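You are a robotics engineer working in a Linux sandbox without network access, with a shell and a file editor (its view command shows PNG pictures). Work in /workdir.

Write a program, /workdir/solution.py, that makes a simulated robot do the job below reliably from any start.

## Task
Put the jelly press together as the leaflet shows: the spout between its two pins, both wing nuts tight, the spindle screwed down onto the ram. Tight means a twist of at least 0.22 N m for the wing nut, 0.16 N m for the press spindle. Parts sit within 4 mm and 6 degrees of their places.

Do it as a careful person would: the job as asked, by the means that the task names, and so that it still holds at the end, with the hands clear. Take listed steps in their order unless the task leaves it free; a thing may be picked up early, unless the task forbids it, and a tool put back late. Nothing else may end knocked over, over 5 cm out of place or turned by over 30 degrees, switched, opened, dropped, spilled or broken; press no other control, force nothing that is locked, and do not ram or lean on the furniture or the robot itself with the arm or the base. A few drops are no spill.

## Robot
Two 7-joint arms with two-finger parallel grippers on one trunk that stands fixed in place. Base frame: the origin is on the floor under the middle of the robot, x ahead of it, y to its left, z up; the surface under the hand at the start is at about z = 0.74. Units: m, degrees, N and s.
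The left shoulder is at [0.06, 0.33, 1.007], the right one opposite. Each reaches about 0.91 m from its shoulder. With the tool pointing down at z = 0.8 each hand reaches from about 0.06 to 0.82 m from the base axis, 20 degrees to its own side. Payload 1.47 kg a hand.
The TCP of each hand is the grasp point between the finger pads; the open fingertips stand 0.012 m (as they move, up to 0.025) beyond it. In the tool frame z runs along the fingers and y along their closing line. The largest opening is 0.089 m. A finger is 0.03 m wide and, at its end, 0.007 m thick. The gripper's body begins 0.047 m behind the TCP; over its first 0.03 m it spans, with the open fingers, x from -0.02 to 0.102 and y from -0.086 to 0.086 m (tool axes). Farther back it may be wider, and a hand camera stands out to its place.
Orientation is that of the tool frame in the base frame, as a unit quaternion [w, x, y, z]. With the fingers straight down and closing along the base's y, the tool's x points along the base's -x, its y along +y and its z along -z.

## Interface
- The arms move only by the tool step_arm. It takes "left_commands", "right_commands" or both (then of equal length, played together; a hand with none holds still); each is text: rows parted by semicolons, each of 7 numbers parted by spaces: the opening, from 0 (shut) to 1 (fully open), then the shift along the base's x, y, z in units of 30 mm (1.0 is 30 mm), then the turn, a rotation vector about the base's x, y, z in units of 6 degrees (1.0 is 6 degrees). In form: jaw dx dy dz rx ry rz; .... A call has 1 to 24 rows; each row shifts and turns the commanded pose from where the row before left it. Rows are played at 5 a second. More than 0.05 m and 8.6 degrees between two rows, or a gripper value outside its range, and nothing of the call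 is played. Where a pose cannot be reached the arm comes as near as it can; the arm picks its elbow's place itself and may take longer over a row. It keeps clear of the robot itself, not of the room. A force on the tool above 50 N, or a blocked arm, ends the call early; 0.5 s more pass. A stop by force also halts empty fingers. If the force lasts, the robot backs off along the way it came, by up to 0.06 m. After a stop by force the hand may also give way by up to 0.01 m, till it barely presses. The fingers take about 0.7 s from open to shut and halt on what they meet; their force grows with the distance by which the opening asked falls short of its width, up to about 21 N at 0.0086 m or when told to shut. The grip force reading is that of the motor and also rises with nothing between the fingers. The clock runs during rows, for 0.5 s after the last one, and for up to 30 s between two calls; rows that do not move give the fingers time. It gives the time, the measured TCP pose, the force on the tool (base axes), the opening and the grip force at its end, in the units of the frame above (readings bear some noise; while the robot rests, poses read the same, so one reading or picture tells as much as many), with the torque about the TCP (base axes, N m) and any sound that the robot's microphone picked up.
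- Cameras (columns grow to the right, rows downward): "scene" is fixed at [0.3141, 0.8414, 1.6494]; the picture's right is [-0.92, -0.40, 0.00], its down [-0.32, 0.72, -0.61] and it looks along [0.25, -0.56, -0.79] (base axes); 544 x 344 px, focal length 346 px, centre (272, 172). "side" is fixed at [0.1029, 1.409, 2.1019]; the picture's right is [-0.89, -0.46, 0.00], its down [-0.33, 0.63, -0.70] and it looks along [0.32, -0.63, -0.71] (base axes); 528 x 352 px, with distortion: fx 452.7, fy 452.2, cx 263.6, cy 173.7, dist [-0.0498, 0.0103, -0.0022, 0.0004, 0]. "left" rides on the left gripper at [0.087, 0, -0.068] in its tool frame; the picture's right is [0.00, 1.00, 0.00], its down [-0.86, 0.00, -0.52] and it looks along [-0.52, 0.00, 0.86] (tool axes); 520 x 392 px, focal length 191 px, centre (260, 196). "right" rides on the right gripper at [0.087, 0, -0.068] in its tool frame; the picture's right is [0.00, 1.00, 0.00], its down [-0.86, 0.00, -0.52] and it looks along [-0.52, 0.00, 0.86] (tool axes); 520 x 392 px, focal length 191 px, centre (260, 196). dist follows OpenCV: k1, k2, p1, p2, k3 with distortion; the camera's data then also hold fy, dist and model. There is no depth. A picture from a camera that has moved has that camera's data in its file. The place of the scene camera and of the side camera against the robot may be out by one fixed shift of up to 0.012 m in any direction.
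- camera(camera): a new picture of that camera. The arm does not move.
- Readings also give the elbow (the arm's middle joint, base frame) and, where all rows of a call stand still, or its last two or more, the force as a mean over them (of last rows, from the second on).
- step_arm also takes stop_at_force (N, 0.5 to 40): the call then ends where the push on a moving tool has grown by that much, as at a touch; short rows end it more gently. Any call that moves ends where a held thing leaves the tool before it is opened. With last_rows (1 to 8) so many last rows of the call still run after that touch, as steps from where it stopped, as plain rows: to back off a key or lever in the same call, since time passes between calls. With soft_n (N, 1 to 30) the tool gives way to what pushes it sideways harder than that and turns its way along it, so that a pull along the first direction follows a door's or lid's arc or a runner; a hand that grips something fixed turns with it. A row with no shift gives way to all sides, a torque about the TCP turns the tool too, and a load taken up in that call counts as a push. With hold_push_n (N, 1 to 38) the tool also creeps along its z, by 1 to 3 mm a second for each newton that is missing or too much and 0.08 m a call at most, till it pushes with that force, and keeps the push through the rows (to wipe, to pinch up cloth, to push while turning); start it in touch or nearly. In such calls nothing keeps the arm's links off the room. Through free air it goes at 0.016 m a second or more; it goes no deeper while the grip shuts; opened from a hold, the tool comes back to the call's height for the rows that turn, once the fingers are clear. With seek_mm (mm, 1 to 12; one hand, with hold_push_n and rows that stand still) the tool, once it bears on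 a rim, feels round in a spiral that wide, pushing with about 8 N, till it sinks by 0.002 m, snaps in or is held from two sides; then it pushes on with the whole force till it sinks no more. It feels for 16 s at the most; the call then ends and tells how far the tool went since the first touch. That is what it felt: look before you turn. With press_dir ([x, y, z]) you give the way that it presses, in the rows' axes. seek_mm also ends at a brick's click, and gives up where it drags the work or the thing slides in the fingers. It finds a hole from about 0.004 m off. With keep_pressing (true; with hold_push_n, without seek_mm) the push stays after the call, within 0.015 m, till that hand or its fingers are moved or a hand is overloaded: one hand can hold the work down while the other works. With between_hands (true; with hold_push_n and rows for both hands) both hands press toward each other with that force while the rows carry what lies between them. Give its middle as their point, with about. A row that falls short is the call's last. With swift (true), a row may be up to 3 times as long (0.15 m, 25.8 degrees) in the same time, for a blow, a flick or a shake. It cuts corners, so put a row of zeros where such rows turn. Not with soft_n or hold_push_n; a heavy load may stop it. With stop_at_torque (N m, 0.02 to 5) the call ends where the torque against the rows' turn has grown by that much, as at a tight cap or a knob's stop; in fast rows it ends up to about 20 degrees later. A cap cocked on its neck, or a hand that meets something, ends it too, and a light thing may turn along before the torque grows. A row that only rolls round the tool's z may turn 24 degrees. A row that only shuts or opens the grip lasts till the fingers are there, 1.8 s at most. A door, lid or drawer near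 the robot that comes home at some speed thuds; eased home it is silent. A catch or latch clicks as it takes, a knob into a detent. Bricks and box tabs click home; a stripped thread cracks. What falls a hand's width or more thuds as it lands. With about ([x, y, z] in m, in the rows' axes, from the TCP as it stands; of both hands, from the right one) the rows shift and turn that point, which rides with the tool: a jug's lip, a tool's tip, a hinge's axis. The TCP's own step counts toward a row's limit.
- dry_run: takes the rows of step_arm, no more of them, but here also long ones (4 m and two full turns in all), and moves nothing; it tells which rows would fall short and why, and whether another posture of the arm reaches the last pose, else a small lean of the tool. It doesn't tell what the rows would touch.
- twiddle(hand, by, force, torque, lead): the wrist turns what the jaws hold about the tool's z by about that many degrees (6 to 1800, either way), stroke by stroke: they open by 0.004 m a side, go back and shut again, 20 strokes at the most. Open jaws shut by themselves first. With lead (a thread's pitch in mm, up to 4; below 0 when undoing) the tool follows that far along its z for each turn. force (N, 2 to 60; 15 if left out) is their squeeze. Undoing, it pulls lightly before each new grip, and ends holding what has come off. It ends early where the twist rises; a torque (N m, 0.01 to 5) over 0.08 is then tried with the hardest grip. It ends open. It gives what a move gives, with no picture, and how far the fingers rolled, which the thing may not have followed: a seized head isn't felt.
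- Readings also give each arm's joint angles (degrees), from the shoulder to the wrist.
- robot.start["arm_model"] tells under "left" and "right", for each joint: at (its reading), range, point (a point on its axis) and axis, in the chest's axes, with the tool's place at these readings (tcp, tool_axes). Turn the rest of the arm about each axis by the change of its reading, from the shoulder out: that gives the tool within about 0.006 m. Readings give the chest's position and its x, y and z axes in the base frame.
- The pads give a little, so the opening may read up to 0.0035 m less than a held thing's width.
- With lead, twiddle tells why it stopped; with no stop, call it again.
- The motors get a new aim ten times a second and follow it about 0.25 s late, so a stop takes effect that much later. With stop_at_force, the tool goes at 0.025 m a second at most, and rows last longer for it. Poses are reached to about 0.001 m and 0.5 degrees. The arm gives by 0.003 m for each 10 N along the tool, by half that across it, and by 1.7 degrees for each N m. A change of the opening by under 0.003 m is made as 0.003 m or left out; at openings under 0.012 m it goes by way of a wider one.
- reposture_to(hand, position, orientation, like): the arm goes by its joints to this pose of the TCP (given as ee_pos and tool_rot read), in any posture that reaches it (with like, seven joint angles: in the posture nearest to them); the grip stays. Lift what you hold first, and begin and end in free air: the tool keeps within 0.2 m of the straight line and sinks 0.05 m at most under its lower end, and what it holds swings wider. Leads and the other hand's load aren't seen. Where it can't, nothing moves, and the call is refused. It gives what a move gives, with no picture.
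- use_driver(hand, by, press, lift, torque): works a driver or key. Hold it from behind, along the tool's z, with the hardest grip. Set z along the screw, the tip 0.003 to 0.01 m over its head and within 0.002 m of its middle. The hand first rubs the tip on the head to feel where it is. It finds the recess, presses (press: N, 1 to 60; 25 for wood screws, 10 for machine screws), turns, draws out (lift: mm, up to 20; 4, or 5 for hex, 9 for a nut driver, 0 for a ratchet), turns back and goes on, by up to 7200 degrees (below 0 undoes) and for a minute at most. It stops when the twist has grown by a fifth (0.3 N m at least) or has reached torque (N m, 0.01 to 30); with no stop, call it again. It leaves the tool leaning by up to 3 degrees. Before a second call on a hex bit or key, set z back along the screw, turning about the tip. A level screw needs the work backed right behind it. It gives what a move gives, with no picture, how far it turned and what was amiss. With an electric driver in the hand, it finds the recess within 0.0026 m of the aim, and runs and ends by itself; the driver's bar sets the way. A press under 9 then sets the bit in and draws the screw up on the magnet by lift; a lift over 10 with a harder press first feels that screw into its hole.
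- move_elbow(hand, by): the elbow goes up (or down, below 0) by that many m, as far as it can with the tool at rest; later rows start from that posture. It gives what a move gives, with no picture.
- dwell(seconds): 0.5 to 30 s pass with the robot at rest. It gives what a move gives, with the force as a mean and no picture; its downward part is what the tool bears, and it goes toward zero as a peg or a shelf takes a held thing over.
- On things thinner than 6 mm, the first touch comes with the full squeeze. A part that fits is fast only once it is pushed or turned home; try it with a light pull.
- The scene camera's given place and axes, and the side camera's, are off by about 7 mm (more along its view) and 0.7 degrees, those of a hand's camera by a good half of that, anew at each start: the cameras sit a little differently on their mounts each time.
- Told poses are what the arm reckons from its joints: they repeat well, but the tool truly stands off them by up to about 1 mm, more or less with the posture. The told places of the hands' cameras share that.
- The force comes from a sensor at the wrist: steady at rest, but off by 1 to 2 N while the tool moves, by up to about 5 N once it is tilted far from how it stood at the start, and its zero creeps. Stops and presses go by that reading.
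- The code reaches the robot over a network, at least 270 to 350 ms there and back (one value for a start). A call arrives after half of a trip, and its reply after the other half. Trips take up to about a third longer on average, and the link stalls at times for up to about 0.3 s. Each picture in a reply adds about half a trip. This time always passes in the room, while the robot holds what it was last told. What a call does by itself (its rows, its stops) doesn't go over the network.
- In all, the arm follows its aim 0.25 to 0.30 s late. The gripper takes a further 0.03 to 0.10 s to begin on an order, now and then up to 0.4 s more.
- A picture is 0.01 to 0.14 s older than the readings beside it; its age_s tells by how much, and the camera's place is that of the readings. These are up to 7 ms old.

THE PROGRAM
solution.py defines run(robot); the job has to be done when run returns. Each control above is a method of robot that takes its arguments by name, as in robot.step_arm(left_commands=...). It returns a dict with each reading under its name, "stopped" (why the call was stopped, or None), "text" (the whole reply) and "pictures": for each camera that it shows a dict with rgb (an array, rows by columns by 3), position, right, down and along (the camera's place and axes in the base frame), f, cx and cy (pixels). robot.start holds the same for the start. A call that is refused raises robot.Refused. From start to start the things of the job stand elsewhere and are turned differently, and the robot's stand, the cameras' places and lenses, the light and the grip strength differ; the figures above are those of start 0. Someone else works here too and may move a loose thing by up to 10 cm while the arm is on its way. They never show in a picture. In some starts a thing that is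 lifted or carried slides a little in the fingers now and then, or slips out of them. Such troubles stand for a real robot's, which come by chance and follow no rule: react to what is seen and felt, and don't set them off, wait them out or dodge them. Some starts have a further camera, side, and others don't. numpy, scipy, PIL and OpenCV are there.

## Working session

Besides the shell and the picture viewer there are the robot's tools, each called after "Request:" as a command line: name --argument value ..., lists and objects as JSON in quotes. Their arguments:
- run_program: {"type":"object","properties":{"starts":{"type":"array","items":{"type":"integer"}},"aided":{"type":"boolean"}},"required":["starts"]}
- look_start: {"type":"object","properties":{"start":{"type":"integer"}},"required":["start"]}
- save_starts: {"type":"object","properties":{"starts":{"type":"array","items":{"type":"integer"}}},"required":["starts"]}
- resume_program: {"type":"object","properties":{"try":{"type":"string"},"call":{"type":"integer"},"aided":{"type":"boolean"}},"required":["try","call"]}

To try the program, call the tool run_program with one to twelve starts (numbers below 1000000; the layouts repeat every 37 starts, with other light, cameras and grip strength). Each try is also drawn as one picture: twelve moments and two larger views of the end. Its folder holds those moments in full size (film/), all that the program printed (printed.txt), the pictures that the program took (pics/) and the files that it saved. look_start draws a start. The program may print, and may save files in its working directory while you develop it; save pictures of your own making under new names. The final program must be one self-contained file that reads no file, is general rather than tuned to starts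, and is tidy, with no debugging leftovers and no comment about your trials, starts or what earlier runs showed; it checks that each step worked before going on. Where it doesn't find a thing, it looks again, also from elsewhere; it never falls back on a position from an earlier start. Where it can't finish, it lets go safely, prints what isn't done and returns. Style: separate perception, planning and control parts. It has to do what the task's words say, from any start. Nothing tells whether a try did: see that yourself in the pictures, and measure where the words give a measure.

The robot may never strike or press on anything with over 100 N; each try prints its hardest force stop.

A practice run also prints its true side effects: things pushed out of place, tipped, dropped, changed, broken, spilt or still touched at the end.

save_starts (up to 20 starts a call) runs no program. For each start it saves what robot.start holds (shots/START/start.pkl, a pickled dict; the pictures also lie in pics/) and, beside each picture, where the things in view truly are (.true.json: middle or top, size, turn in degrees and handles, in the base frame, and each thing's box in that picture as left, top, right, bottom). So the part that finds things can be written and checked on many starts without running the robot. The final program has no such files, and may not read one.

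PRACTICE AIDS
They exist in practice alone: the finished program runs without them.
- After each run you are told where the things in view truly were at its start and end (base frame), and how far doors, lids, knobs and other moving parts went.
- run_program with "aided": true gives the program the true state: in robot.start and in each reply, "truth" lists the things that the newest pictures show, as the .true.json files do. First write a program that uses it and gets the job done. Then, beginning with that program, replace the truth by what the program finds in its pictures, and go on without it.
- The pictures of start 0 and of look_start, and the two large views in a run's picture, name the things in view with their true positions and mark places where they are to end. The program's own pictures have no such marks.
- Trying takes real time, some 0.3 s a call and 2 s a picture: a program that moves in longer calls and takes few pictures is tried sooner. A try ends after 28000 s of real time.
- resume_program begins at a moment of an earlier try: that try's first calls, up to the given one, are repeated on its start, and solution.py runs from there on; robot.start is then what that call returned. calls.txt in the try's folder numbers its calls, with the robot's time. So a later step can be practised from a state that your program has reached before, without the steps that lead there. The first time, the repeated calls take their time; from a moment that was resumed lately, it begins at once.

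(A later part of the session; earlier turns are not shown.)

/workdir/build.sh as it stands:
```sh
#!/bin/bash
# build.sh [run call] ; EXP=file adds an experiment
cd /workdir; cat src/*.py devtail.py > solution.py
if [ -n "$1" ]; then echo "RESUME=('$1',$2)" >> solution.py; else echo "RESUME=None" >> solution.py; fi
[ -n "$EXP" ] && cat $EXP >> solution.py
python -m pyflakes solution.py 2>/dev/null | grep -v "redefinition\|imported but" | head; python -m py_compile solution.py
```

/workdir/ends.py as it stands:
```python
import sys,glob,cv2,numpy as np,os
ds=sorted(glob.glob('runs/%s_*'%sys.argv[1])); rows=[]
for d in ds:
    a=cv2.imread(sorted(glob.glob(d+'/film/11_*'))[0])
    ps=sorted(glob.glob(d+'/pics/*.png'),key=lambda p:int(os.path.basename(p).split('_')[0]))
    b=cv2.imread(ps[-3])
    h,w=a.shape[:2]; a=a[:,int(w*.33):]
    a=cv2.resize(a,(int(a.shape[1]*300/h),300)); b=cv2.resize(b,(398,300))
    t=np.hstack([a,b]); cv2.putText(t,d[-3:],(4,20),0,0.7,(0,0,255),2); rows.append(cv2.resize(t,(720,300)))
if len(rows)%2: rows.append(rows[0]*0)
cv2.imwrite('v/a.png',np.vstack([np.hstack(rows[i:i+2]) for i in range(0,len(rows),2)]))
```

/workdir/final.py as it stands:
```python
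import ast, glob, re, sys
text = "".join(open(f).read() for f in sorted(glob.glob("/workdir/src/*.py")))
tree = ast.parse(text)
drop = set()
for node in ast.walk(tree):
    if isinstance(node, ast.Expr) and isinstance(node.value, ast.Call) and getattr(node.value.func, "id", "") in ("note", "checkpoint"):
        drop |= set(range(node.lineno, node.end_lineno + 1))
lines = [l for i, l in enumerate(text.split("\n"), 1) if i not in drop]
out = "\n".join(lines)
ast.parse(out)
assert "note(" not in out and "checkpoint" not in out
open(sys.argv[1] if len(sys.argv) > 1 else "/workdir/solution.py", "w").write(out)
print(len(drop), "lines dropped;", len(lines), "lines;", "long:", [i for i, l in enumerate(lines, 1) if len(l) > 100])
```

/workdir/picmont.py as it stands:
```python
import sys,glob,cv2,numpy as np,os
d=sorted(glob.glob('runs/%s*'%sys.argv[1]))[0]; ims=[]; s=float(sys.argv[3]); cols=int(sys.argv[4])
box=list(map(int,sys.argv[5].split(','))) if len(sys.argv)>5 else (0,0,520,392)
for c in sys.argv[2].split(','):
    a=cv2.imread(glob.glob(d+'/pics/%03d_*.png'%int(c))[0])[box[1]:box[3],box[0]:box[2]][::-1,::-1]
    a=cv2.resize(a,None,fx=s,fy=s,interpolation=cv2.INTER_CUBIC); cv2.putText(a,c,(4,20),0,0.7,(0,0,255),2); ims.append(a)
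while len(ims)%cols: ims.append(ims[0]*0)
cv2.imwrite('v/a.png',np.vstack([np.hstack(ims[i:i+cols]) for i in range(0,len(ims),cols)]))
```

```bash
cd /workdir && ./build.sh 079_start608 1079
```

```text
(no output)
```

Request:
resume_program --try "079_start608" --call 1079

```text
start 608: the program ran to its end; ended at 3338 s after 263 calls; force stops 0; side effects: none; picture: runs/080_start608/film.png
truly, at the start (base frame, m): jelly press stand middle [0.665, 0.15, 0.835], turned -90.0 degrees; juice pan middle [0.529, 0.422, 0.75], turned 1.0 degrees; socket ring middle [0.756, 0.421, 0.749], turned 3.0 degrees; oak stave middle [0.445, -0.084, 0.787], turned -98.0 degrees; oak stave middle [0.604, -0.013, 0.787], turned 7.0 degrees; oak stave middle [0.62, -0.384, 0.787], turned 77.0 degrees; oak stave middle [0.437, -0.134, 0.787], turned -57.0 degrees; oak stave middle [0.531, 0.042, 0.787], turned 94.0 degrees; oak stave middle [0.817, 0.056, 0.787], turned -70.0 degrees; oak stave middle [0.43, 0.101, 0.787], turned -152.0 degrees; oak stave middle [0.814, -0.183, 0.787], turned 94.0 degrees; oak stave middle [0.43, -0.22, 0.787], turned 45.0 degrees; basket hoop middle [0.72, -0.09, 0.748], turned -95.0 degrees; wooden ram middle [0.795, 0.632, 0.788], turned -164.0 degrees; press yoke middle [0.485, 0.15, 0.751], turned -90.0 degrees; thick washer middle [0.591, -0.246, 0.758], turned -81.0 degrees
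truly, at the end (base frame, m): jelly press stand middle [0.665, 0.15, 0.835], turned -90.0 degrees; juice pan middle [0.65, 0.151, 0.782], turned -90.0 degrees; socket ring middle [0.667, 0.151, 0.785], turned -90.0 degrees; oak stave middle [0.693, 0.102, 0.827], turned 30.0 degrees; oak stave middle [0.655, 0.096, 0.827], turned -10.0 degrees; oak stave middle [0.718, 0.17, 0.827], turned 109.0 degrees; oak stave middle [0.622, 0.187, 0.827], turned -130.0 degrees; oak stave middle [0.656, 0.206, 0.827], turned -170.0 degrees; oak stave middle [0.609, 0.152, 0.827], turned -90.0 degrees; oak stave middle [0.693, 0.2, 0.827], turned -30.0 degrees; oak stave middle [0.717, 0.132, 0.827], turned 70.0 degrees; oak stave middle [0.622, 0.115, 0.827], turned 130.0 degrees; basket hoop middle [0.667, 0.152, 0.865], turned -50.0 degrees; wooden ram middle [0.665, 0.151, 0.842], turned 116.0 degrees; press yoke middle [0.665, 0.15, 0.911], turned 90.0 degrees; thick washer middle [0.665, 0.262, 0.918], turned 173.0 degrees
undone: []
```

```bash
cd /workdir; grep -E "TAKE|LOST|TIGHT|PUSH|found" runs/080_start608/log.txt | cut -c1-150; tail -2 solution.py; diff -r src src_ctx18
```

```text
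[1079 4s] TAKE left nut [0.601 0.419 0.751] tilt 178 lean 27 width 0.045 opening 0.067
[1117 7s] found nut [((0.51), ([0.613, 0.408, 0.748]), 97)]
[1117 10s] TAKE left nut [0.613 0.408 0.748] tilt 97 lean 20 width 0.045 opening 0.067
[1152 11s] found nut [((0.6), ([0.612, 0.41 , 0.751]), 0)]
[1152 11s] TAKE left nut [0.612 0.41  0.751] tilt 0 lean 0 width 0.003 opening 0.025
[1261 12s] TIGHT nut True -0.162
[1261 12s] TAKE right spindle [ 0.678 -0.231  0.788] tilt 0 lean 27 width 0.050 opening 0.072
[1340 14s] TIGHT spindle True -0.002
    finally: flush()
RESUME=('079_start608',1079)
diff -r src/g_grips.py src_ctx18/g_grips.py
343c343
<         poses, prices = [], []
---
>         seats, prices = [], []
348c348
<             poses += list(places @ rest)
---
>             seats += [Seat(None, pose @ rest, 8 * MM, 8 * MM) for pose in places]
350,352c350
<         for drop in (8 * MM, 13 * MM):
<             seats = [Seat(None, pose, drop, drop) for pose in poses]
<             yield from self.transfers([thing], seats, np.pi, np.array(prices))
---
>         return self.transfers([thing], seats, np.pi, np.array(prices))
402c400
<         """Free shifts, with costs, that give a low part more room and keep it from the edge."""
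---
>         """Free level shifts that give a low part clearly more room, each with its cost."""
412,415c410
<         def brink(move):
<             return max(0.03 - depth_inside(self.world.outline, points + move).min(), 0)
< 
<         now, most_brink = crowd(0 * Z), brink(0 * Z) + MM
---
>         now = crowd(0 * Z)
419,420c414,416
<             costs = [crowd(move) / now + 2.5 * norm(move) + 15 * brink(move)
<                      + (brink(move) > most_brink) for move in moves]
---
>             costs = [crowd(move) / now + 2.5 * norm(move)
>                      + (depth_inside(self.world.outline, points + move).min() < 0.03)
>                      for move in moves]
```

```bash
cd /workdir && rm -rf src_final && cp -r src src_final && python final.py && python lint.py solution.py; python -m py_compile solution.py; grep -c -E "note\(|checkpoint|pickle|RESUME" solution.py; ls -d runs/*start{634,636,639,643,645,648,652,653,658,661} 2>/dev/null; md5sum solution.py
```

```text
24 lines dropped; 2829 lines; long: []
unused def run 2826
undefined set()
0
308eee808862766cc36e8323e2bb5c7c  solution.py
```

Request:
run_program --starts '[634,636,639,643,645,648,652,653,658,661]'

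```text
start 634: the program ran to its end; ended at 2393 s after 977 calls; force stops 0; side effects: none; picture: runs/081_start634/film.png
truly, at the start (base frame, m): jelly press stand middle [0.565, 0.25, 0.835], turned -87.0 degrees; juice pan middle [0.435, 0.605, 0.75], turned 12.0 degrees; socket ring middle [0.656, 0.484, 0.749], turned -86.0 degrees; oak stave middle [0.333, 0.143, 0.787], turned 83.0 degrees; oak stave middle [0.333, 0.03, 0.787], turned -86.0 degrees; oak stave middle [0.334, 0.091, 0.787], turned -90.0 degrees; oak stave middle [0.37, -0.234, 0.787], turned -29.0 degrees; oak stave middle [0.336, -0.127, 0.787], turned 173.0 degrees; oak stave middle [0.716, 0.155, 0.787], turned 168.0 degrees; oak stave middle [0.544, -0.298, 0.787], turned -98.0 degrees; oak stave middle [0.389, 0.113, 0.787], turned -137.0 degrees; oak stave middle [0.732, 0.317, 0.787], turned 89.0 degrees; basket hoop middle [0.652, 0.02, 0.748], turned -3.0 degrees; wooden ram middle [0.814, 0.627, 0.788], turned -61.0 degrees; press yoke middle [0.382, 0.297, 0.751], turned -91.0 degrees; thick washer middle [0.501, -0.15, 0.758], turned -90.0 degrees
truly, at the end (base frame, m): jelly press stand middle [0.565, 0.25, 0.835], turned -87.0 degrees; juice pan middle [0.551, 0.248, 0.782], turned -87.0 degrees; socket ring middle [0.563, 0.249, 0.785], turned 73.0 degrees; oak stave middle [0.591, 0.298, 0.827], turned 154.0 degrees; oak stave middle [0.521, 0.282, 0.827], turned -128.0 degrees; oak stave middle [0.525, 0.211, 0.827], turned -47.0 degrees; oak stave middle [0.617, 0.27, 0.827], turned -67.0 degrees; oak stave middle [0.619, 0.232, 0.827], turned -107.0 degrees; oak stave middle [0.559, 0.193, 0.827], turned -7.0 degrees; oak stave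 middle [0.51, 0.246, 0.827], turned 93.0 degrees; oak stave middle [0.553, 0.303, 0.827], turned 13.0 degrees; oak stave middle [0.596, 0.201, 0.827], turned 33.0 degrees; basket hoop middle [0.567, 0.25, 0.865], turned -47.0 degrees; wooden ram middle [0.567, 0.248, 0.842], turned 122.0 degrees; press yoke middle [0.564, 0.249, 0.911], turned 93.0 degrees; thick washer middle [0.57, 0.138, 0.918], turned -144.0 degrees
Setback: the nut was not gripped well
Setback: the nut was not gripped well
The press is put together.

start 636: the program ran to its end; ended at 2125 s after 876 calls; force stops 0; side effects: none; picture: runs/081_start636/film.png
truly, at the start (base frame, m): jelly press stand middle [0.608, 0.321, 0.835], turned 89.0 degrees; juice pan middle [0.431, 0.669, 0.75], turned 119.0 degrees; socket ring middle [0.674, 0.574, 0.749], turned 16.0 degrees; oak stave middle [0.387, -0.182, 0.787], turned -171.0 degrees; oak stave middle [0.806, -0.013, 0.787], turned 99.0 degrees; oak stave middle [0.5, 0.078, 0.795], turned -96.0 degrees; oak stave middle [0.47, 0.175, 0.787], turned 106.0 degrees; oak stave middle [0.346, 0.033, 0.787], turned -94.0 degrees; oak stave middle [0.441, 0.22, 0.787], turned -174.0 degrees; oak stave middle [0.704, -0.126, 0.787], turned 79.0 degrees; oak stave middle [0.441, -0.009, 0.795], turned -96.0 degrees; oak stave middle [0.374, 0.167, 0.787], turned -83.0 degrees; basket hoop middle [0.637, 0.083, 0.748], turned -78.0 degrees; wooden ram middle [0.735, 0.785, 0.788], turned 96.0 degrees; press yoke middle [0.349, 0.336, 0.751], turned 82.0 degrees; thick washer middle [0.466, -0.108, 0.758], turned -93.0 degrees
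truly, at the end (base frame, m): jelly press stand middle [0.608, 0.321, 0.835], turned 89.0 degrees; juice pan middle [0.621, 0.32, 0.782], turned 90.0 degrees; socket ring middle [0.604, 0.322, 0.785], turned 49.0 degrees; oak stave middle [0.553, 0.303, 0.827], turned -71.0 degrees; oak stave middle [0.662, 0.32, 0.827], turned 88.0 degrees; oak stave middle [0.577, 0.273, 0.827], turned -31.0 degrees; oak stave middle [0.614, 0.265, 0.827], turned 8.0 degrees; oak stave middle [0.648, 0.284, 0.827], turned 49.0 degrees; oak stave middle [0.617, 0.375, 0.827], turned -11.0 degrees; oak stave middle [0.554, 0.342, 0.827], turned -111.0 degrees; oak stave middle [0.65, 0.355, 0.827], turned -51.0 degrees; oak stave middle [0.579, 0.37, 0.827], turned 29.0 degrees; basket hoop middle [0.605, 0.323, 0.865], turned 48.0 degrees; wooden ram middle [0.606, 0.321, 0.842], turned -16.0 degrees; press yoke middle [0.608, 0.322, 0.911], turned 89.0 degrees; thick washer middle [0.605, 0.209, 0.918], turned -4.0 degrees
The press is put together.

start 639: the program ran to its end; ended at 2388 s after 971 calls; force stops 0; side effects: none; picture: runs/081_start639/film.png
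truly, at the start (base frame, m): jelly press stand middle [0.637, 0.194, 0.835], turned -95.0 degrees; juice pan middle [0.486, 0.506, 0.75], turned 63.0 degrees; socket ring middle [0.73, 0.45, 0.749], turned -96.0 degrees; oak stave middle [0.385, -0.218, 0.787], turned -91.0 degrees; oak stave middle [0.389, 0.161, 0.787], turned 92.0 degrees; oak stave middle [0.531, 0.048, 0.755], turned 12.0 degrees; oak stave middle [0.476, 0.245, 0.787], turned -96.0 degrees; oak stave middle [0.488, 0.081, 0.787], turned 176.0 degrees; oak stave middle [0.381, 0.107, 0.787], turned -54.0 degrees; oak stave middle [0.38, -0.042, 0.787], turned -86.0 degrees; oak stave middle [0.767, -0.26, 0.787], turned 26.0 degrees; oak stave middle [0.535, -0.096, 0.795], turned -90.0 degrees; basket hoop middle [0.656, -0.064, 0.748], turned -95.0 degrees; wooden ram middle [0.704, 0.63, 0.788], turned -120.0 degrees; press yoke middle [0.435, 0.2, 0.751], turned -90.0 degrees; thick washer middle [0.551, -0.2, 0.758], turned -90.0 degrees
truly, at the end (base frame, m): jelly press stand middle [0.637, 0.194, 0.835], turned -95.0 degrees; juice pan middle [0.623, 0.195, 0.782], turned -95.0 degrees; socket ring middle [0.636, 0.195, 0.785], turned 66.0 degrees; oak stave middle [0.692, 0.21, 0.827], turned -74.0 degrees; oak stave middle [0.67, 0.241, 0.827], turned -34.0 degrees; oak stave middle [0.582, 0.198, 0.827], turned 86.0 degrees; oak stave middle [0.632, 0.25, 0.827], turned 6.0 degrees; oak stave middle [0.624, 0.14, 0.827], turned 166.0 degrees; oak stave middle [0.597, 0.233, 0.827], turned -134.0 degrees; oak stave middle [0.593, 0.162, 0.827], turned -54.0 degrees; oak stave middle [0.689, 0.172, 0.827], turned -114.0 degrees; oak stave middle [0.662, 0.144, 0.827], turned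 26.0 degrees; basket hoop middle [0.639, 0.197, 0.865], turned -14.0 degrees; wooden ram middle [0.639, 0.194, 0.842], turned 56.0 degrees; press yoke middle [0.637, 0.193, 0.911], turned 86.0 degrees; thick washer middle [0.645, 0.305, 0.918], turned -91.0 degrees
Setback: the ring is not where it was
The press is put together.

start 643: the program ran to its end; ended at 1941 s after 842 calls; force stops 0; side effects: none; picture: runs/081_start643/film.png
truly, at the start (base frame, m): jelly press stand middle [0.462, 0.587, 0.835], turned 45.0 degrees; juice pan middle [0.106, 0.764, 0.75], turned -51.0 degrees; socket ring middle [0.373, 0.791, 0.749], turned 135.0 degrees; oak stave middle [0.712, 0.127, 0.787], turned 164.0 degrees; oak stave middle [0.548, 0.438, 0.787], turned -43.0 degrees; oak stave middle [0.385, 0.365, 0.787], turned -48.0 degrees; oak stave middle [0.407, 0.398, 0.787], turned 164.0 degrees; oak stave middle [0.838, 0.331, 0.787], turned -98.0 degrees; oak stave middle [0.671, 0.084, 0.787], turned 98.0 degrees; oak stave middle [0.519, 0.178, 0.787], turned 157.0 degrees; oak stave middle [0.628, 0.357, 0.787], turned 14.0 degrees; oak stave middle [0.831, 0.469, 0.787], turned -14.0 degrees; basket hoop middle [0.669, 0.494, 0.748], turned -152.0 degrees; wooden ram middle [0.298, 1.013, 0.788], turned -13.0 degrees; press yoke middle [0.254, 0.481, 0.751], turned 145.0 degrees; thick washer middle [0.672, 0.248, 0.758], turned -45.0 degrees
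truly, at the end (base frame, m): jelly press stand middle [0.462, 0.587, 0.835], turned 45.0 degrees; juice pan middle [0.473, 0.576, 0.782], turned 45.0 degrees; socket ring middle [0.464, 0.588, 0.785], turned -35.0 degrees; oak stave middle [0.468, 0.531, 0.827], turned -174.0 degrees; oak stave middle [0.508, 0.619, 0.827], turned -55.0 degrees; oak stave middle [0.408, 0.572, 0.827], turned 105.0 degrees; oak stave middle [0.431, 0.54, 0.827], turned 145.0 degrees; oak stave middle [0.438, 0.637, 0.827], turned 25.0 degrees; oak stave middle [0.411, 0.609, 0.827], turned -114.0 degrees; oak stave middle [0.518, 0.582, 0.827], turned 85.0 degrees; oak stave middle [0.476, 0.64, 0.827], turned -15.0 degrees; oak stave middle [0.503, 0.547, 0.827], turned 45.0 degrees; basket hoop middle [0.464, 0.588, 0.865], turned -34.0 degrees; wooden ram middle [0.463, 0.587, 0.842], turned -175.0 degrees; press yoke middle [0.463, 0.587, 0.911], turned -135.0 degrees; thick washer middle [0.541, 0.666, 0.918], turned 34.0 degrees
The press is put together.

start 645: the program ran to its end; ended at 1677 s after 567 calls; force stops 0; side effects: none; picture: runs/081_start645/film.png
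truly, at the start (base frame, m): jelly press stand middle [0.665, 0.15, 0.835], turned -90.0 degrees; juice pan middle [0.529, 0.422, 0.75], turned 1.0 degrees; socket ring middle [0.756, 0.421, 0.749], turned 3.0 degrees; oak stave middle [0.445, -0.084, 0.787], turned -98.0 degrees; oak stave middle [0.604, -0.013, 0.787], turned 7.0 degrees; oak stave middle [0.62, -0.384, 0.787], turned 77.0 degrees; oak stave middle [0.437, -0.134, 0.787], turned -57.0 degrees; oak stave middle [0.531, 0.042, 0.787], turned 94.0 degrees; oak stave middle [0.817, 0.056, 0.787], turned -70.0 degrees; oak stave middle [0.43, 0.101, 0.787], turned -152.0 degrees; oak stave middle [0.814, -0.183, 0.787], turned 94.0 degrees; oak stave middle [0.43, -0.22, 0.787], turned 45.0 degrees; basket hoop middle [0.72, -0.09, 0.748], turned -95.0 degrees; wooden ram middle [0.795, 0.632, 0.788], turned -164.0 degrees; press yoke middle [0.485, 0.15, 0.751], turned -90.0 degrees; thick washer middle [0.591, -0.246, 0.758], turned -81.0 degrees
truly, at the end (base frame, m): jelly press stand middle [0.665, 0.15, 0.835], turned -90.0 degrees; juice pan middle [0.649, 0.149, 0.782], turned -90.0 degrees; socket ring middle [0.666, 0.149, 0.785], turned -90.0 degrees; oak stave middle [0.692, 0.101, 0.827], turned 30.0 degrees; oak stave middle [0.653, 0.094, 0.827], turned -10.0 degrees; oak stave middle [0.716, 0.13, 0.827], turned -111.0 degrees; oak stave middle [0.621, 0.185, 0.827], turned -131.0 degrees; oak stave middle [0.654, 0.204, 0.827], turned -171.0 degrees; oak stave middle [0.853, 0.05, 0.777], turned -78.0 degrees; oak stave middle [0.693, 0.197, 0.827], turned -31.0 degrees; oak stave middle [0.717, 0.168, 0.827], turned 110.0 degrees; oak stave middle [0.621, 0.114, 0.827],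 turned -50.0 degrees; basket hoop middle [0.72, -0.09, 0.748], turned -95.0 degrees; wooden ram middle [0.795, 0.632, 0.788], turned -164.0 degrees; press yoke middle [0.485, 0.15, 0.751], turned -90.0 degrees; thick washer middle [0.591, -0.246, 0.758], turned -81.0 degrees
Setback: the pan slipped out of the fingers
Setback: the pan was not gripped well
Setback: the pan was not gripped well
Setback: the stave slipped out of the fingers
Setback: there is no way to move the stave
Setback: there is no way to move the stave
Setback: there is no way to move the stave
Setback: there is no way to move the stave
Setback: there is no way to move the stave
Setback: there is no way to move the stave
Setback: there is no way to move the stave
Setback: there is no way to move the stave
Setback: there is no way to move the stave
Setback: there is no way to move the stave
Setback: there is no way to move the stave
Setback: there is no way to move the stave
Setback: there is no way to move the stave
Setback: there is no way to move the stave
Stopped: the next part can't be got into its place
Not done: stave, hoop, ram, yoke, washer, nut, spindle

start 648: the program ran to its end; ended at 1986 s after 841 calls; force stops 0; side effects: none; picture: runs/081_start648/film.png
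truly, at the start (base frame, m): jelly press stand middle [0.627, 0.21, 0.835], turned -176.0 degrees; juice pan middle [0.449, 0.517, 0.75], turned 93.0 degrees; socket ring middle [0.669, 0.511, 0.749], turned -85.0 degrees; oak stave middle [0.327, 0.081, 0.787], turned -22.0 degrees; oak stave middle [0.459, 0.138, 0.787], turned 78.0 degrees; oak stave middle [0.551, -0.04, 0.787], turned -130.0 degrees; oak stave middle [0.341, -0.081, 0.787], turned 128.0 degrees; oak stave middle [0.335, -0.152, 0.787], turned 80.0 degrees; oak stave middle [0.45, -0.23, 0.787], turned -98.0 degrees; oak stave middle [0.386, 0.111, 0.787], turned -17.0 degrees; oak stave middle [0.447, 0.281, 0.787], turned 141.0 degrees; oak stave middle [0.377, -0.257, 0.787], turned -164.0 degrees; basket hoop middle [0.692, -0.013, 0.748], turned 85.0 degrees; wooden ram middle [0.708, 0.67, 0.788], turned 81.0 degrees; press yoke middle [0.385, 0.269, 0.751], turned -93.0 degrees; thick washer middle [0.501, -0.15, 0.758], turned -90.0 degrees
truly, at the end (base frame, m): jelly press stand middle [0.627, 0.21, 0.835], turned -176.0 degrees; juice pan middle [0.626, 0.226, 0.782], turned -176.0 degrees; socket ring middle [0.627, 0.214, 0.785], turned -17.0 degrees; oak stave middle [0.588, 0.253, 0.827], turned 43.0 degrees; oak stave middle [0.572, 0.218, 0.827], turned 83.0 degrees; oak stave middle [0.677, 0.187, 0.827], turned -117.0 degrees; oak stave middle [0.66, 0.256, 0.827], turned 143.0 degrees; oak stave middle [0.611, 0.158, 0.827], turned 163.0 degrees; oak stave middle [0.649, 0.16, 0.827], turned 23.0 degrees; oak stave middle [0.58, 0.181, 0.827], turned -57.0 degrees; oak stave middle [0.681, 0.225, 0.827], turned -77.0 degrees; oak stave middle [0.623, 0.268, 0.827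], turned 4.0 degrees; basket hoop middle [0.628, 0.213, 0.865], turned -57.0 degrees; wooden ram middle [0.628, 0.211, 0.842], turned -97.0 degrees; press yoke middle [0.627, 0.21, 0.911], turned 4.0 degrees; thick washer middle [0.739, 0.218, 0.918], turned -146.0 degrees
Setback: the pan is not where it was
The press is put together.

start 652: the program ran to its end; ended at 2608 s after 1049 calls; force stops 0; side effects: none; picture: runs/081_start652/film.png
truly, at the start (base frame, m): jelly press stand middle [0.665, 0.1, 0.835], turned -90.0 degrees; juice pan middle [0.549, 0.366, 0.75], turned 91.0 degrees; socket ring middle [0.797, 0.365, 0.749], turned -89.0 degrees; oak stave middle [0.426, -0.235, 0.787], turned 129.0 degrees; oak stave middle [0.519, -0.053, 0.787], turned -178.0 degrees; oak stave middle [0.585, -0.104, 0.795], turned -90.0 degrees; oak stave middle [0.471, -0.055, 0.787], turned 176.0 degrees; oak stave middle [0.618, -0.247, 0.746], turned 87.0 degrees; oak stave middle [0.834, 0.064, 0.787], turned 126.0 degrees; oak stave middle [0.587, -0.414, 0.787], turned 178.0 degrees; oak stave middle [0.51, -0.409, 0.787], turned -6.0 degrees; oak stave middle [0.669, -0.383, 0.787], turned -142.0 degrees; basket hoop middle [0.75, -0.141, 0.748], turned -82.0 degrees; wooden ram middle [0.655, 0.572, 0.788], turned -11.0 degrees; press yoke middle [0.473, 0.118, 0.751], turned -79.0 degrees; thick washer middle [0.601, -0.3, 0.758], turned -90.0 degrees
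truly, at the end (base frame, m): jelly press stand middle [0.665, 0.1, 0.835], turned -90.0 degrees; juice pan middle [0.65, 0.099, 0.782], turned -90.0 degrees; socket ring middle [0.667, 0.099, 0.785], turned -90.0 degrees; oak stave middle [0.655, 0.154, 0.827], turned -170.0 degrees; oak stave middle [0.693, 0.148, 0.827], turned 150.0 degrees; oak stave middle [0.655, 0.044, 0.827], turned 170.0 degrees; oak stave middle [0.693, 0.051, 0.827], turned -150.0 degrees; oak stave middle [0.609, 0.099, 0.827], turned 90.0 degrees; oak stave middle [0.622, 0.134, 0.827], turned 50.0 degrees; oak stave middle [0.717, 0.08, 0.827], turned 70.0 degrees; oak stave middle [0.718, 0.118, 0.827], turned -70.0 degrees; oak stave middle [0.622, 0.063, 0.827], turned -50.0 degrees; basket hoop middle [0.667, 0.1, 0.865], turned -50.0 degrees; wooden ram middle [0.665, 0.098, 0.842], turned -141.0 degrees; press yoke middle [0.665, 0.1, 0.911], turned 90.0 degrees; thick washer middle [0.666, 0.211, 0.918], turned -92.0 degrees
Setback: the nut slipped out of the fingers
The press is put together.

start 653: the program ran to its end; ended at 3173 s after 1240 calls; force stops 0; side effects: none; picture: runs/081_start653/film.png
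truly, at the start (base frame, m): jelly press stand middle [0.565, 0.25, 0.835], turned -90.0 degrees; juice pan middle [0.435, 0.557, 0.75], turned -88.0 degrees; socket ring middle [0.684, 0.488, 0.749], turned -77.0 degrees; oak stave middle [0.423, 0.103, 0.787], turned -36.0 degrees; oak stave middle [0.332, -0.067, 0.787], turned 166.0 degrees; oak stave middle [0.714, 0.195, 0.787], turned -89.0 degrees; oak stave middle [0.538, 0.084, 0.787], turned 11.0 degrees; oak stave middle [0.339, -0.017, 0.787], turned 80.0 degrees; oak stave middle [0.539, 0.03, 0.787], turned -8.0 degrees; oak stave middle [0.435, 0.219, 0.787], turned -72.0 degrees; oak stave middle [0.7, -0.204, 0.787], turned 37.0 degrees; oak stave middle [0.628, -0.279, 0.787], turned -117.0 degrees; basket hoop middle [0.663, 0.01, 0.748], turned -16.0 degrees; wooden ram middle [0.755, 0.656, 0.788], turned 60.0 degrees; press yoke middle [0.377, 0.27, 0.751], turned -94.0 degrees; thick washer middle [0.501, -0.15, 0.758], turned -90.0 degrees
truly, at the end (base frame, m): jelly press stand middle [0.565, 0.25, 0.835], turned -90.0 degrees; juice pan middle [0.552, 0.25, 0.782], turned -90.0 degrees; socket ring middle [0.569, 0.25, 0.785], turned -91.0 degrees; oak stave middle [0.524, 0.287, 0.827], turned -131.0 degrees; oak stave middle [0.62, 0.268, 0.827], turned 109.0 degrees; oak stave middle [0.596, 0.298, 0.827], turned -31.0 degrees; oak stave middle [0.557, 0.195, 0.827], turned -11.0 degrees; oak stave middle [0.523, 0.215, 0.827], turned 129.0 degrees; oak stave middle [0.594, 0.201, 0.827], turned 30.0 degrees; oak stave middle [0.558, 0.306, 0.827], turned 9.0 degrees; oak stave middle [0.619, 0.231, 0.828], turned -111.0 degrees; oak stave middle [0.51, 0.25, 0.827], turned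 -91.0 degrees; basket hoop middle [0.568, 0.249, 0.865], turned -131.0 degrees; wooden ram middle [0.567, 0.25, 0.842], turned 10.0 degrees; press yoke middle [0.565, 0.251, 0.911], turned 90.0 degrees; thick washer middle [0.565, 0.138, 0.918], turned -178.0 degrees
Setback: the stave slipped out of the fingers
Setback: the ram slipped out of the fingers
Setback: the ram slipped out of the fingers
Setback: there is no way to move the ram
Setback: there is no way to move the ram
Setback: a move of the left arm was refused: row 11 steps farther than a row can; nothing moved
Setback: a move of the left arm was refused: row 1 steps farther than a row can; nothing moved
Setback: the nut was not gripped well
Setback: the nut was not gripped well
Setback: the left arm did not arrive (fell short)
The press is put together.

start 658: the program ran to its end; ended at 2529 s after 1014 calls; force stops 0; side effects: none; picture: runs/081_start658/film.png
truly, at the start (base frame, m): jelly press stand middle [0.555, 0.153, 0.835], turned -92.0 degrees; juice pan middle [0.456, 0.435, 0.75], turned -109.0 degrees; socket ring middle [0.677, 0.395, 0.749], turned -90.0 degrees; oak stave middle [0.572, -0.064, 0.787], turned 2.0 degrees; oak stave middle [0.715, 0.074, 0.787], turned -111.0 degrees; oak stave middle [0.581, -0.018, 0.787], turned -90.0 degrees; oak stave middle [0.337, -0.182, 0.787], turned 53.0 degrees; oak stave middle [0.394, 0.014, 0.787], turned -119.0 degrees; oak stave middle [0.757, -0.207, 0.787], turned -43.0 degrees; oak stave middle [0.482, -0.345, 0.787], turned -161.0 degrees; oak stave middle [0.325, -0.093, 0.787], turned 175.0 degrees; oak stave middle [0.398, 0.233, 0.787], turned -135.0 degrees; basket hoop middle [0.702, -0.109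, 0.748], turned 90.0 degrees; wooden ram middle [0.73, 0.557, 0.788], turned 2.0 degrees; press yoke middle [0.334, 0.131, 0.751], turned -87.0 degrees; thick washer middle [0.486, -0.259, 0.758], turned -94.0 degrees
truly, at the end (base frame, m): jelly press stand middle [0.555, 0.153, 0.835], turned -92.0 degrees; juice pan middle [0.541, 0.154, 0.782], turned -93.0 degrees; socket ring middle [0.553, 0.154, 0.785], turned 67.0 degrees; oak stave middle [0.543, 0.098, 0.827], turned 167.0 degrees; oak stave middle [0.608, 0.17, 0.827], turned 107.0 degrees; oak stave middle [0.586, 0.2, 0.827], turned -33.0 degrees; oak stave middle [0.511, 0.119, 0.827], turned 127.0 degrees; oak stave middle [0.581, 0.103, 0.827], turned 27.0 degrees; oak stave middle [0.607, 0.131, 0.827], turned -113.0 degrees; oak stave middle [0.499, 0.156, 0.827], turned 88.0 degrees; oak stave middle [0.514, 0.191, 0.827], turned 47.0 degrees; oak stave middle [0.549, 0.209, 0.827], turned 7.0 degrees; basket hoop middle [0.555, 0.152, 0.865], turned -173.0 degrees; wooden ram middle [0.555, 0.153, 0.842], turned 180.0 degrees; press yoke middle [0.555, 0.153, 0.911], turned 88.0 degrees; thick washer middle [0.551, 0.041, 0.918], turned -96.0 degrees
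Setback: the stave slipped out of the fingers
Setback: the nut slipped out of the fingers
The press is put together.

start 661: the program ran to its end; ended at 2508 s after 1043 calls; force stops 0; side effects: none; picture: runs/081_start661/film.png
truly, at the start (base frame, m): jelly press stand middle [0.648, 0.268, 0.835], turned -88.0 degrees; juice pan middle [0.525, 0.629, 0.75], turned -151.0 degrees; socket ring middle [0.804, 0.515, 0.749], turned -87.0 degrees; oak stave middle [0.502, 0.12, 0.787], turned -161.0 degrees; oak stave middle [0.446, -0.047, 0.787], turned -41.0 degrees; oak stave middle [0.684, 0.07, 0.787], turned 0.0 degrees; oak stave middle [0.615, -0.256, 0.787], turned -17.0 degrees; oak stave middle [0.648, -0.027, 0.787], turned -91.0 degrees; oak stave middle [0.608, -0.124, 0.76], turned 179.0 degrees; oak stave middle [0.443, 0.111, 0.787], turned -58.0 degrees; oak stave middle [0.426, 0.03, 0.787], turned -12.0 degrees; oak stave middle [0.431, -0.165, 0.787], turned -176.0 degrees; basket hoop middle [0.805, -0.002, 0.748], turned 177.0 degrees; wooden ram middle [0.814, 0.68, 0.788], turned -138.0 degrees; press yoke middle [0.465, 0.276, 0.751], turned -92.0 degrees; thick washer middle [0.643, -0.15, 0.758], turned -90.0 degrees
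truly, at the end (base frame, m): jelly press stand middle [0.648, 0.268, 0.835], turned -88.0 degrees; juice pan middle [0.634, 0.267, 0.782], turned -88.0 degrees; socket ring middle [0.647, 0.268, 0.785], turned 72.0 degrees; oak stave middle [0.638, 0.322, 0.827], turned 12.0 degrees; oak stave middle [0.608, 0.23, 0.827], turned -48.0 degrees; oak stave middle [0.642, 0.212, 0.827], turned -8.0 degrees; oak stave middle [0.593, 0.266, 0.827], turned 92.0 degrees; oak stave middle [0.703, 0.25, 0.827], turned 72.0 degrees; oak stave middle [0.701, 0.288, 0.827], turned -68.0 degrees; oak stave middle [0.68, 0.22, 0.827], turned 32.0 degrees; oak stave middle [0.676, 0.317, 0.827], turned -28.0 degrees; oak stave middle [0.605, 0.302, 0.827], turned -128.0 degrees; basket hoop middle [0.648, 0.266, 0.865], turned 112.0 degrees; wooden ram middle [0.65, 0.267, 0.842], turned 44.0 degrees; press yoke middle [0.649, 0.268, 0.911], turned 92.0 degrees; wing nut middle [0.652, 0.156, 0.931], turned 46.0 degrees
The press is put together.
```

```bash
cd /workdir; cp solution.py final_081.py; md5sum solution.py runs/081_start634/solution.py; python ends.py 081 && cp v/a.png v/ends.png; L=$(ls runs/081_start645/pics/*.png | sed 's/.*\///' | sort -n | tail -4 | cut -d_ -f1 | tr '\n' ',' | sed 's/,$//'); echo $L; python picmont.py 081_start645 $L 1.2 2
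```

```text
308eee808862766cc36e8323e2bb5c7c  solution.py
308eee808862766cc36e8323e2bb5c7c  runs/081_start634/solution.py
611,613,615,617
```

View /workdir/v/ends.png

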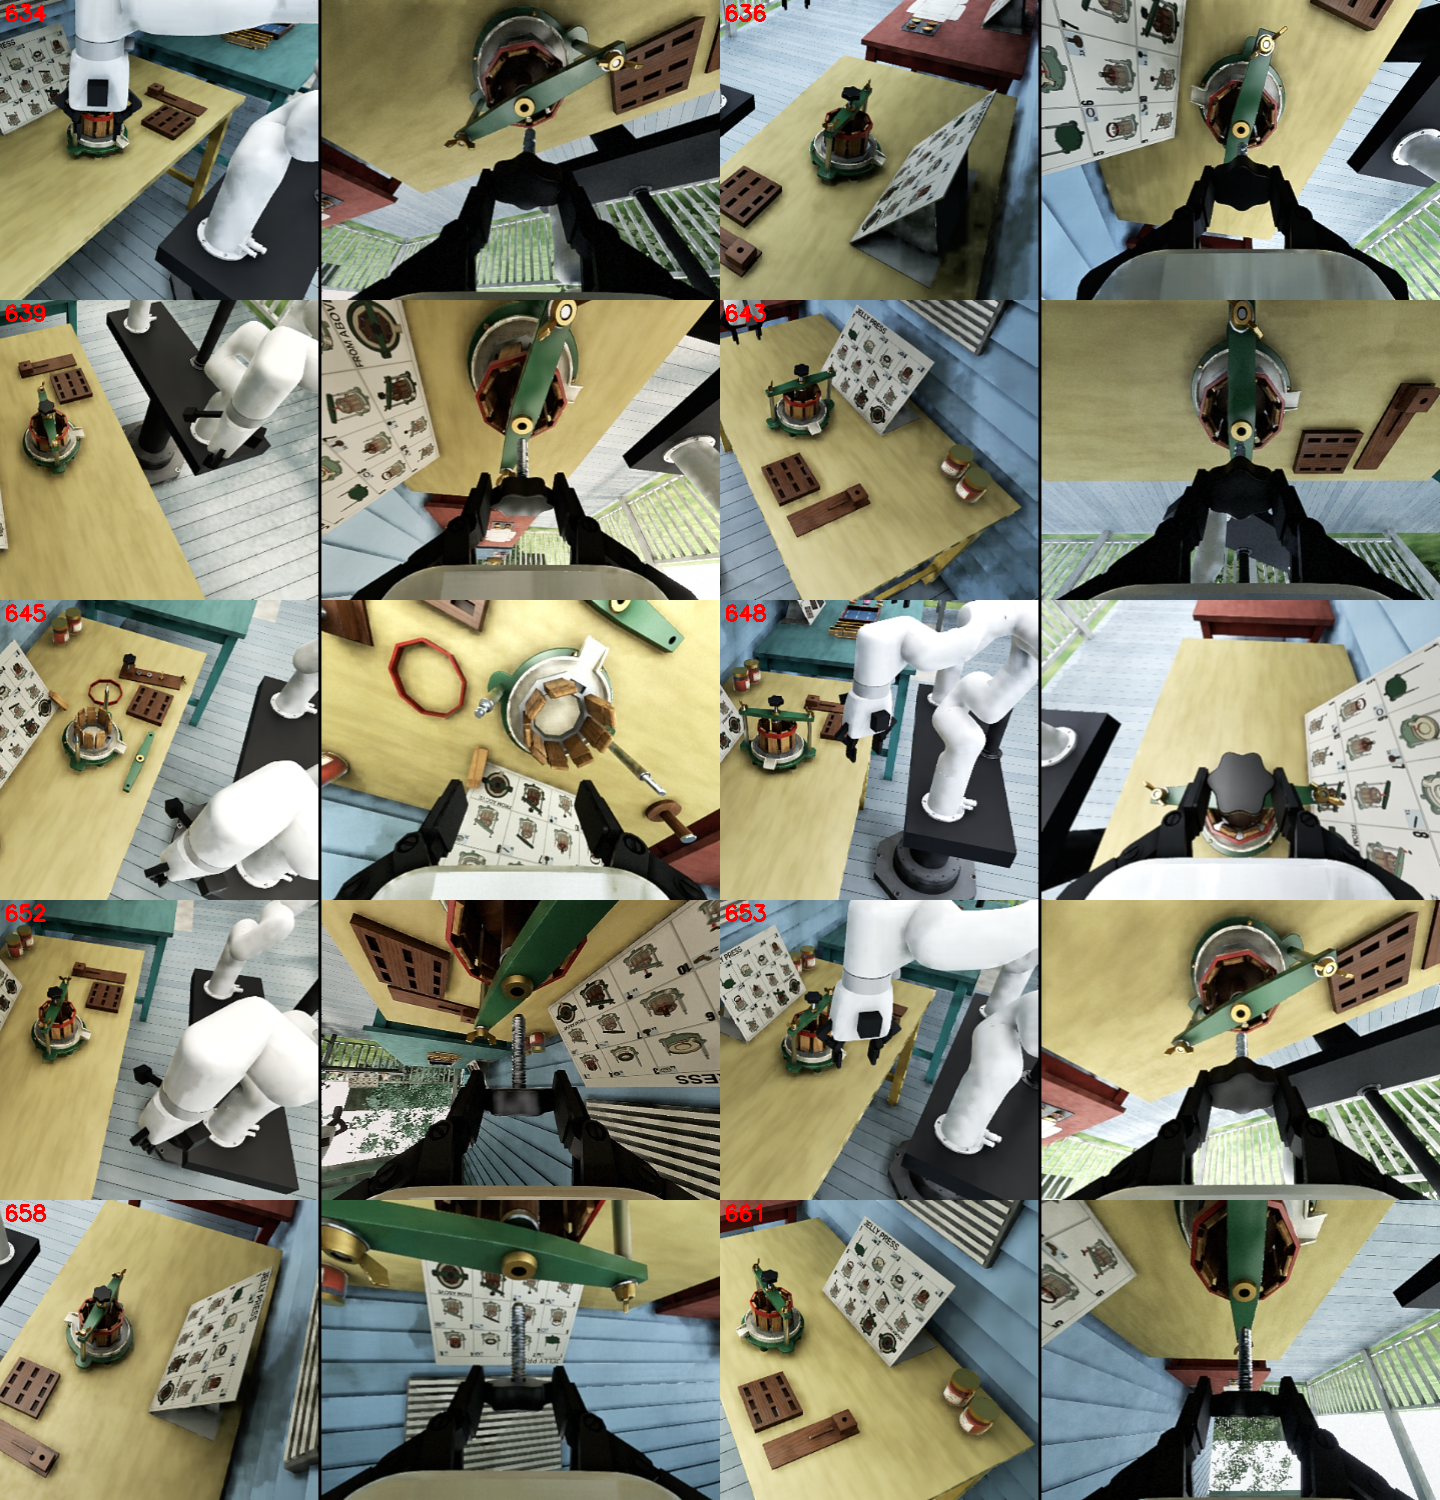

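View /workdir/v/a.png

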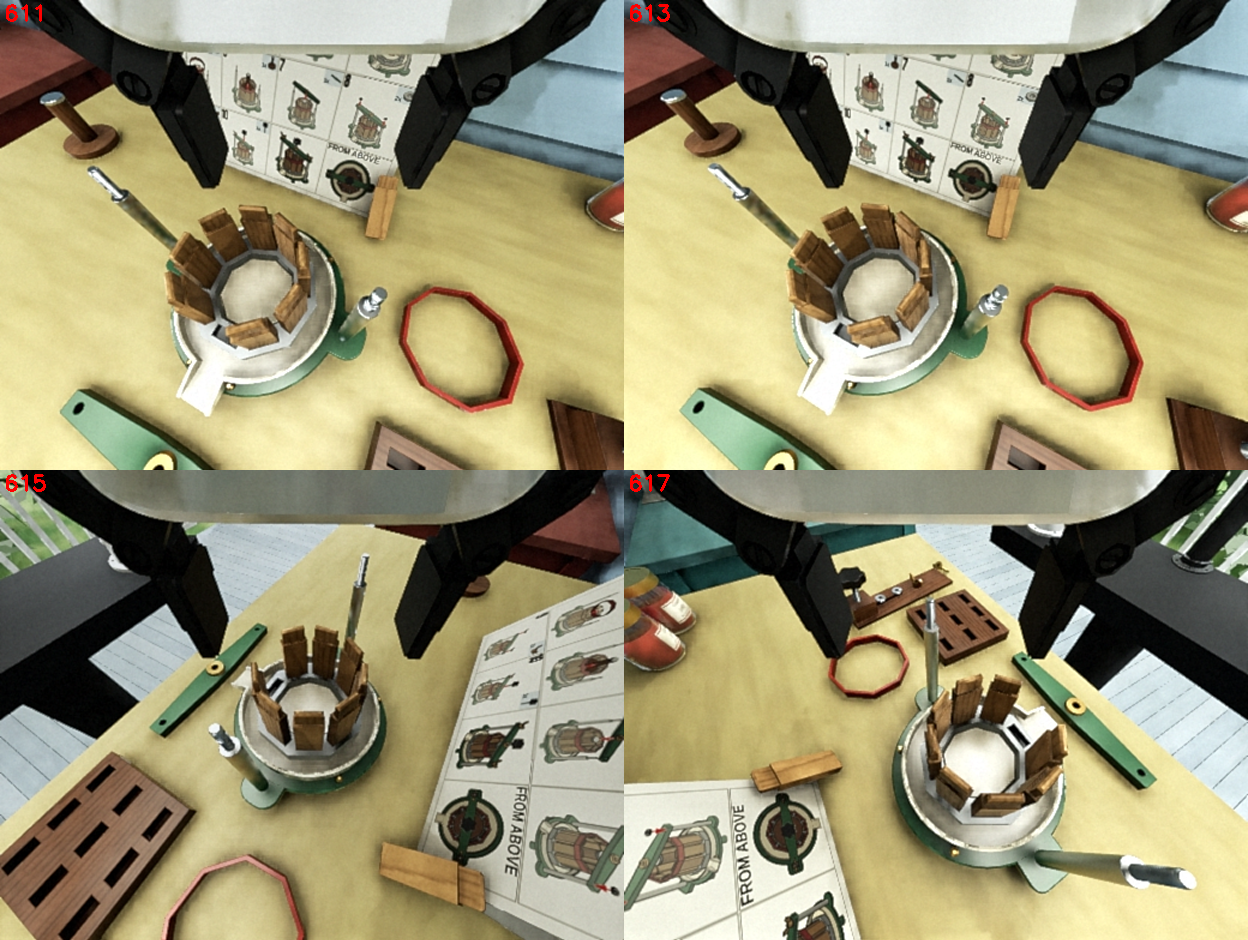

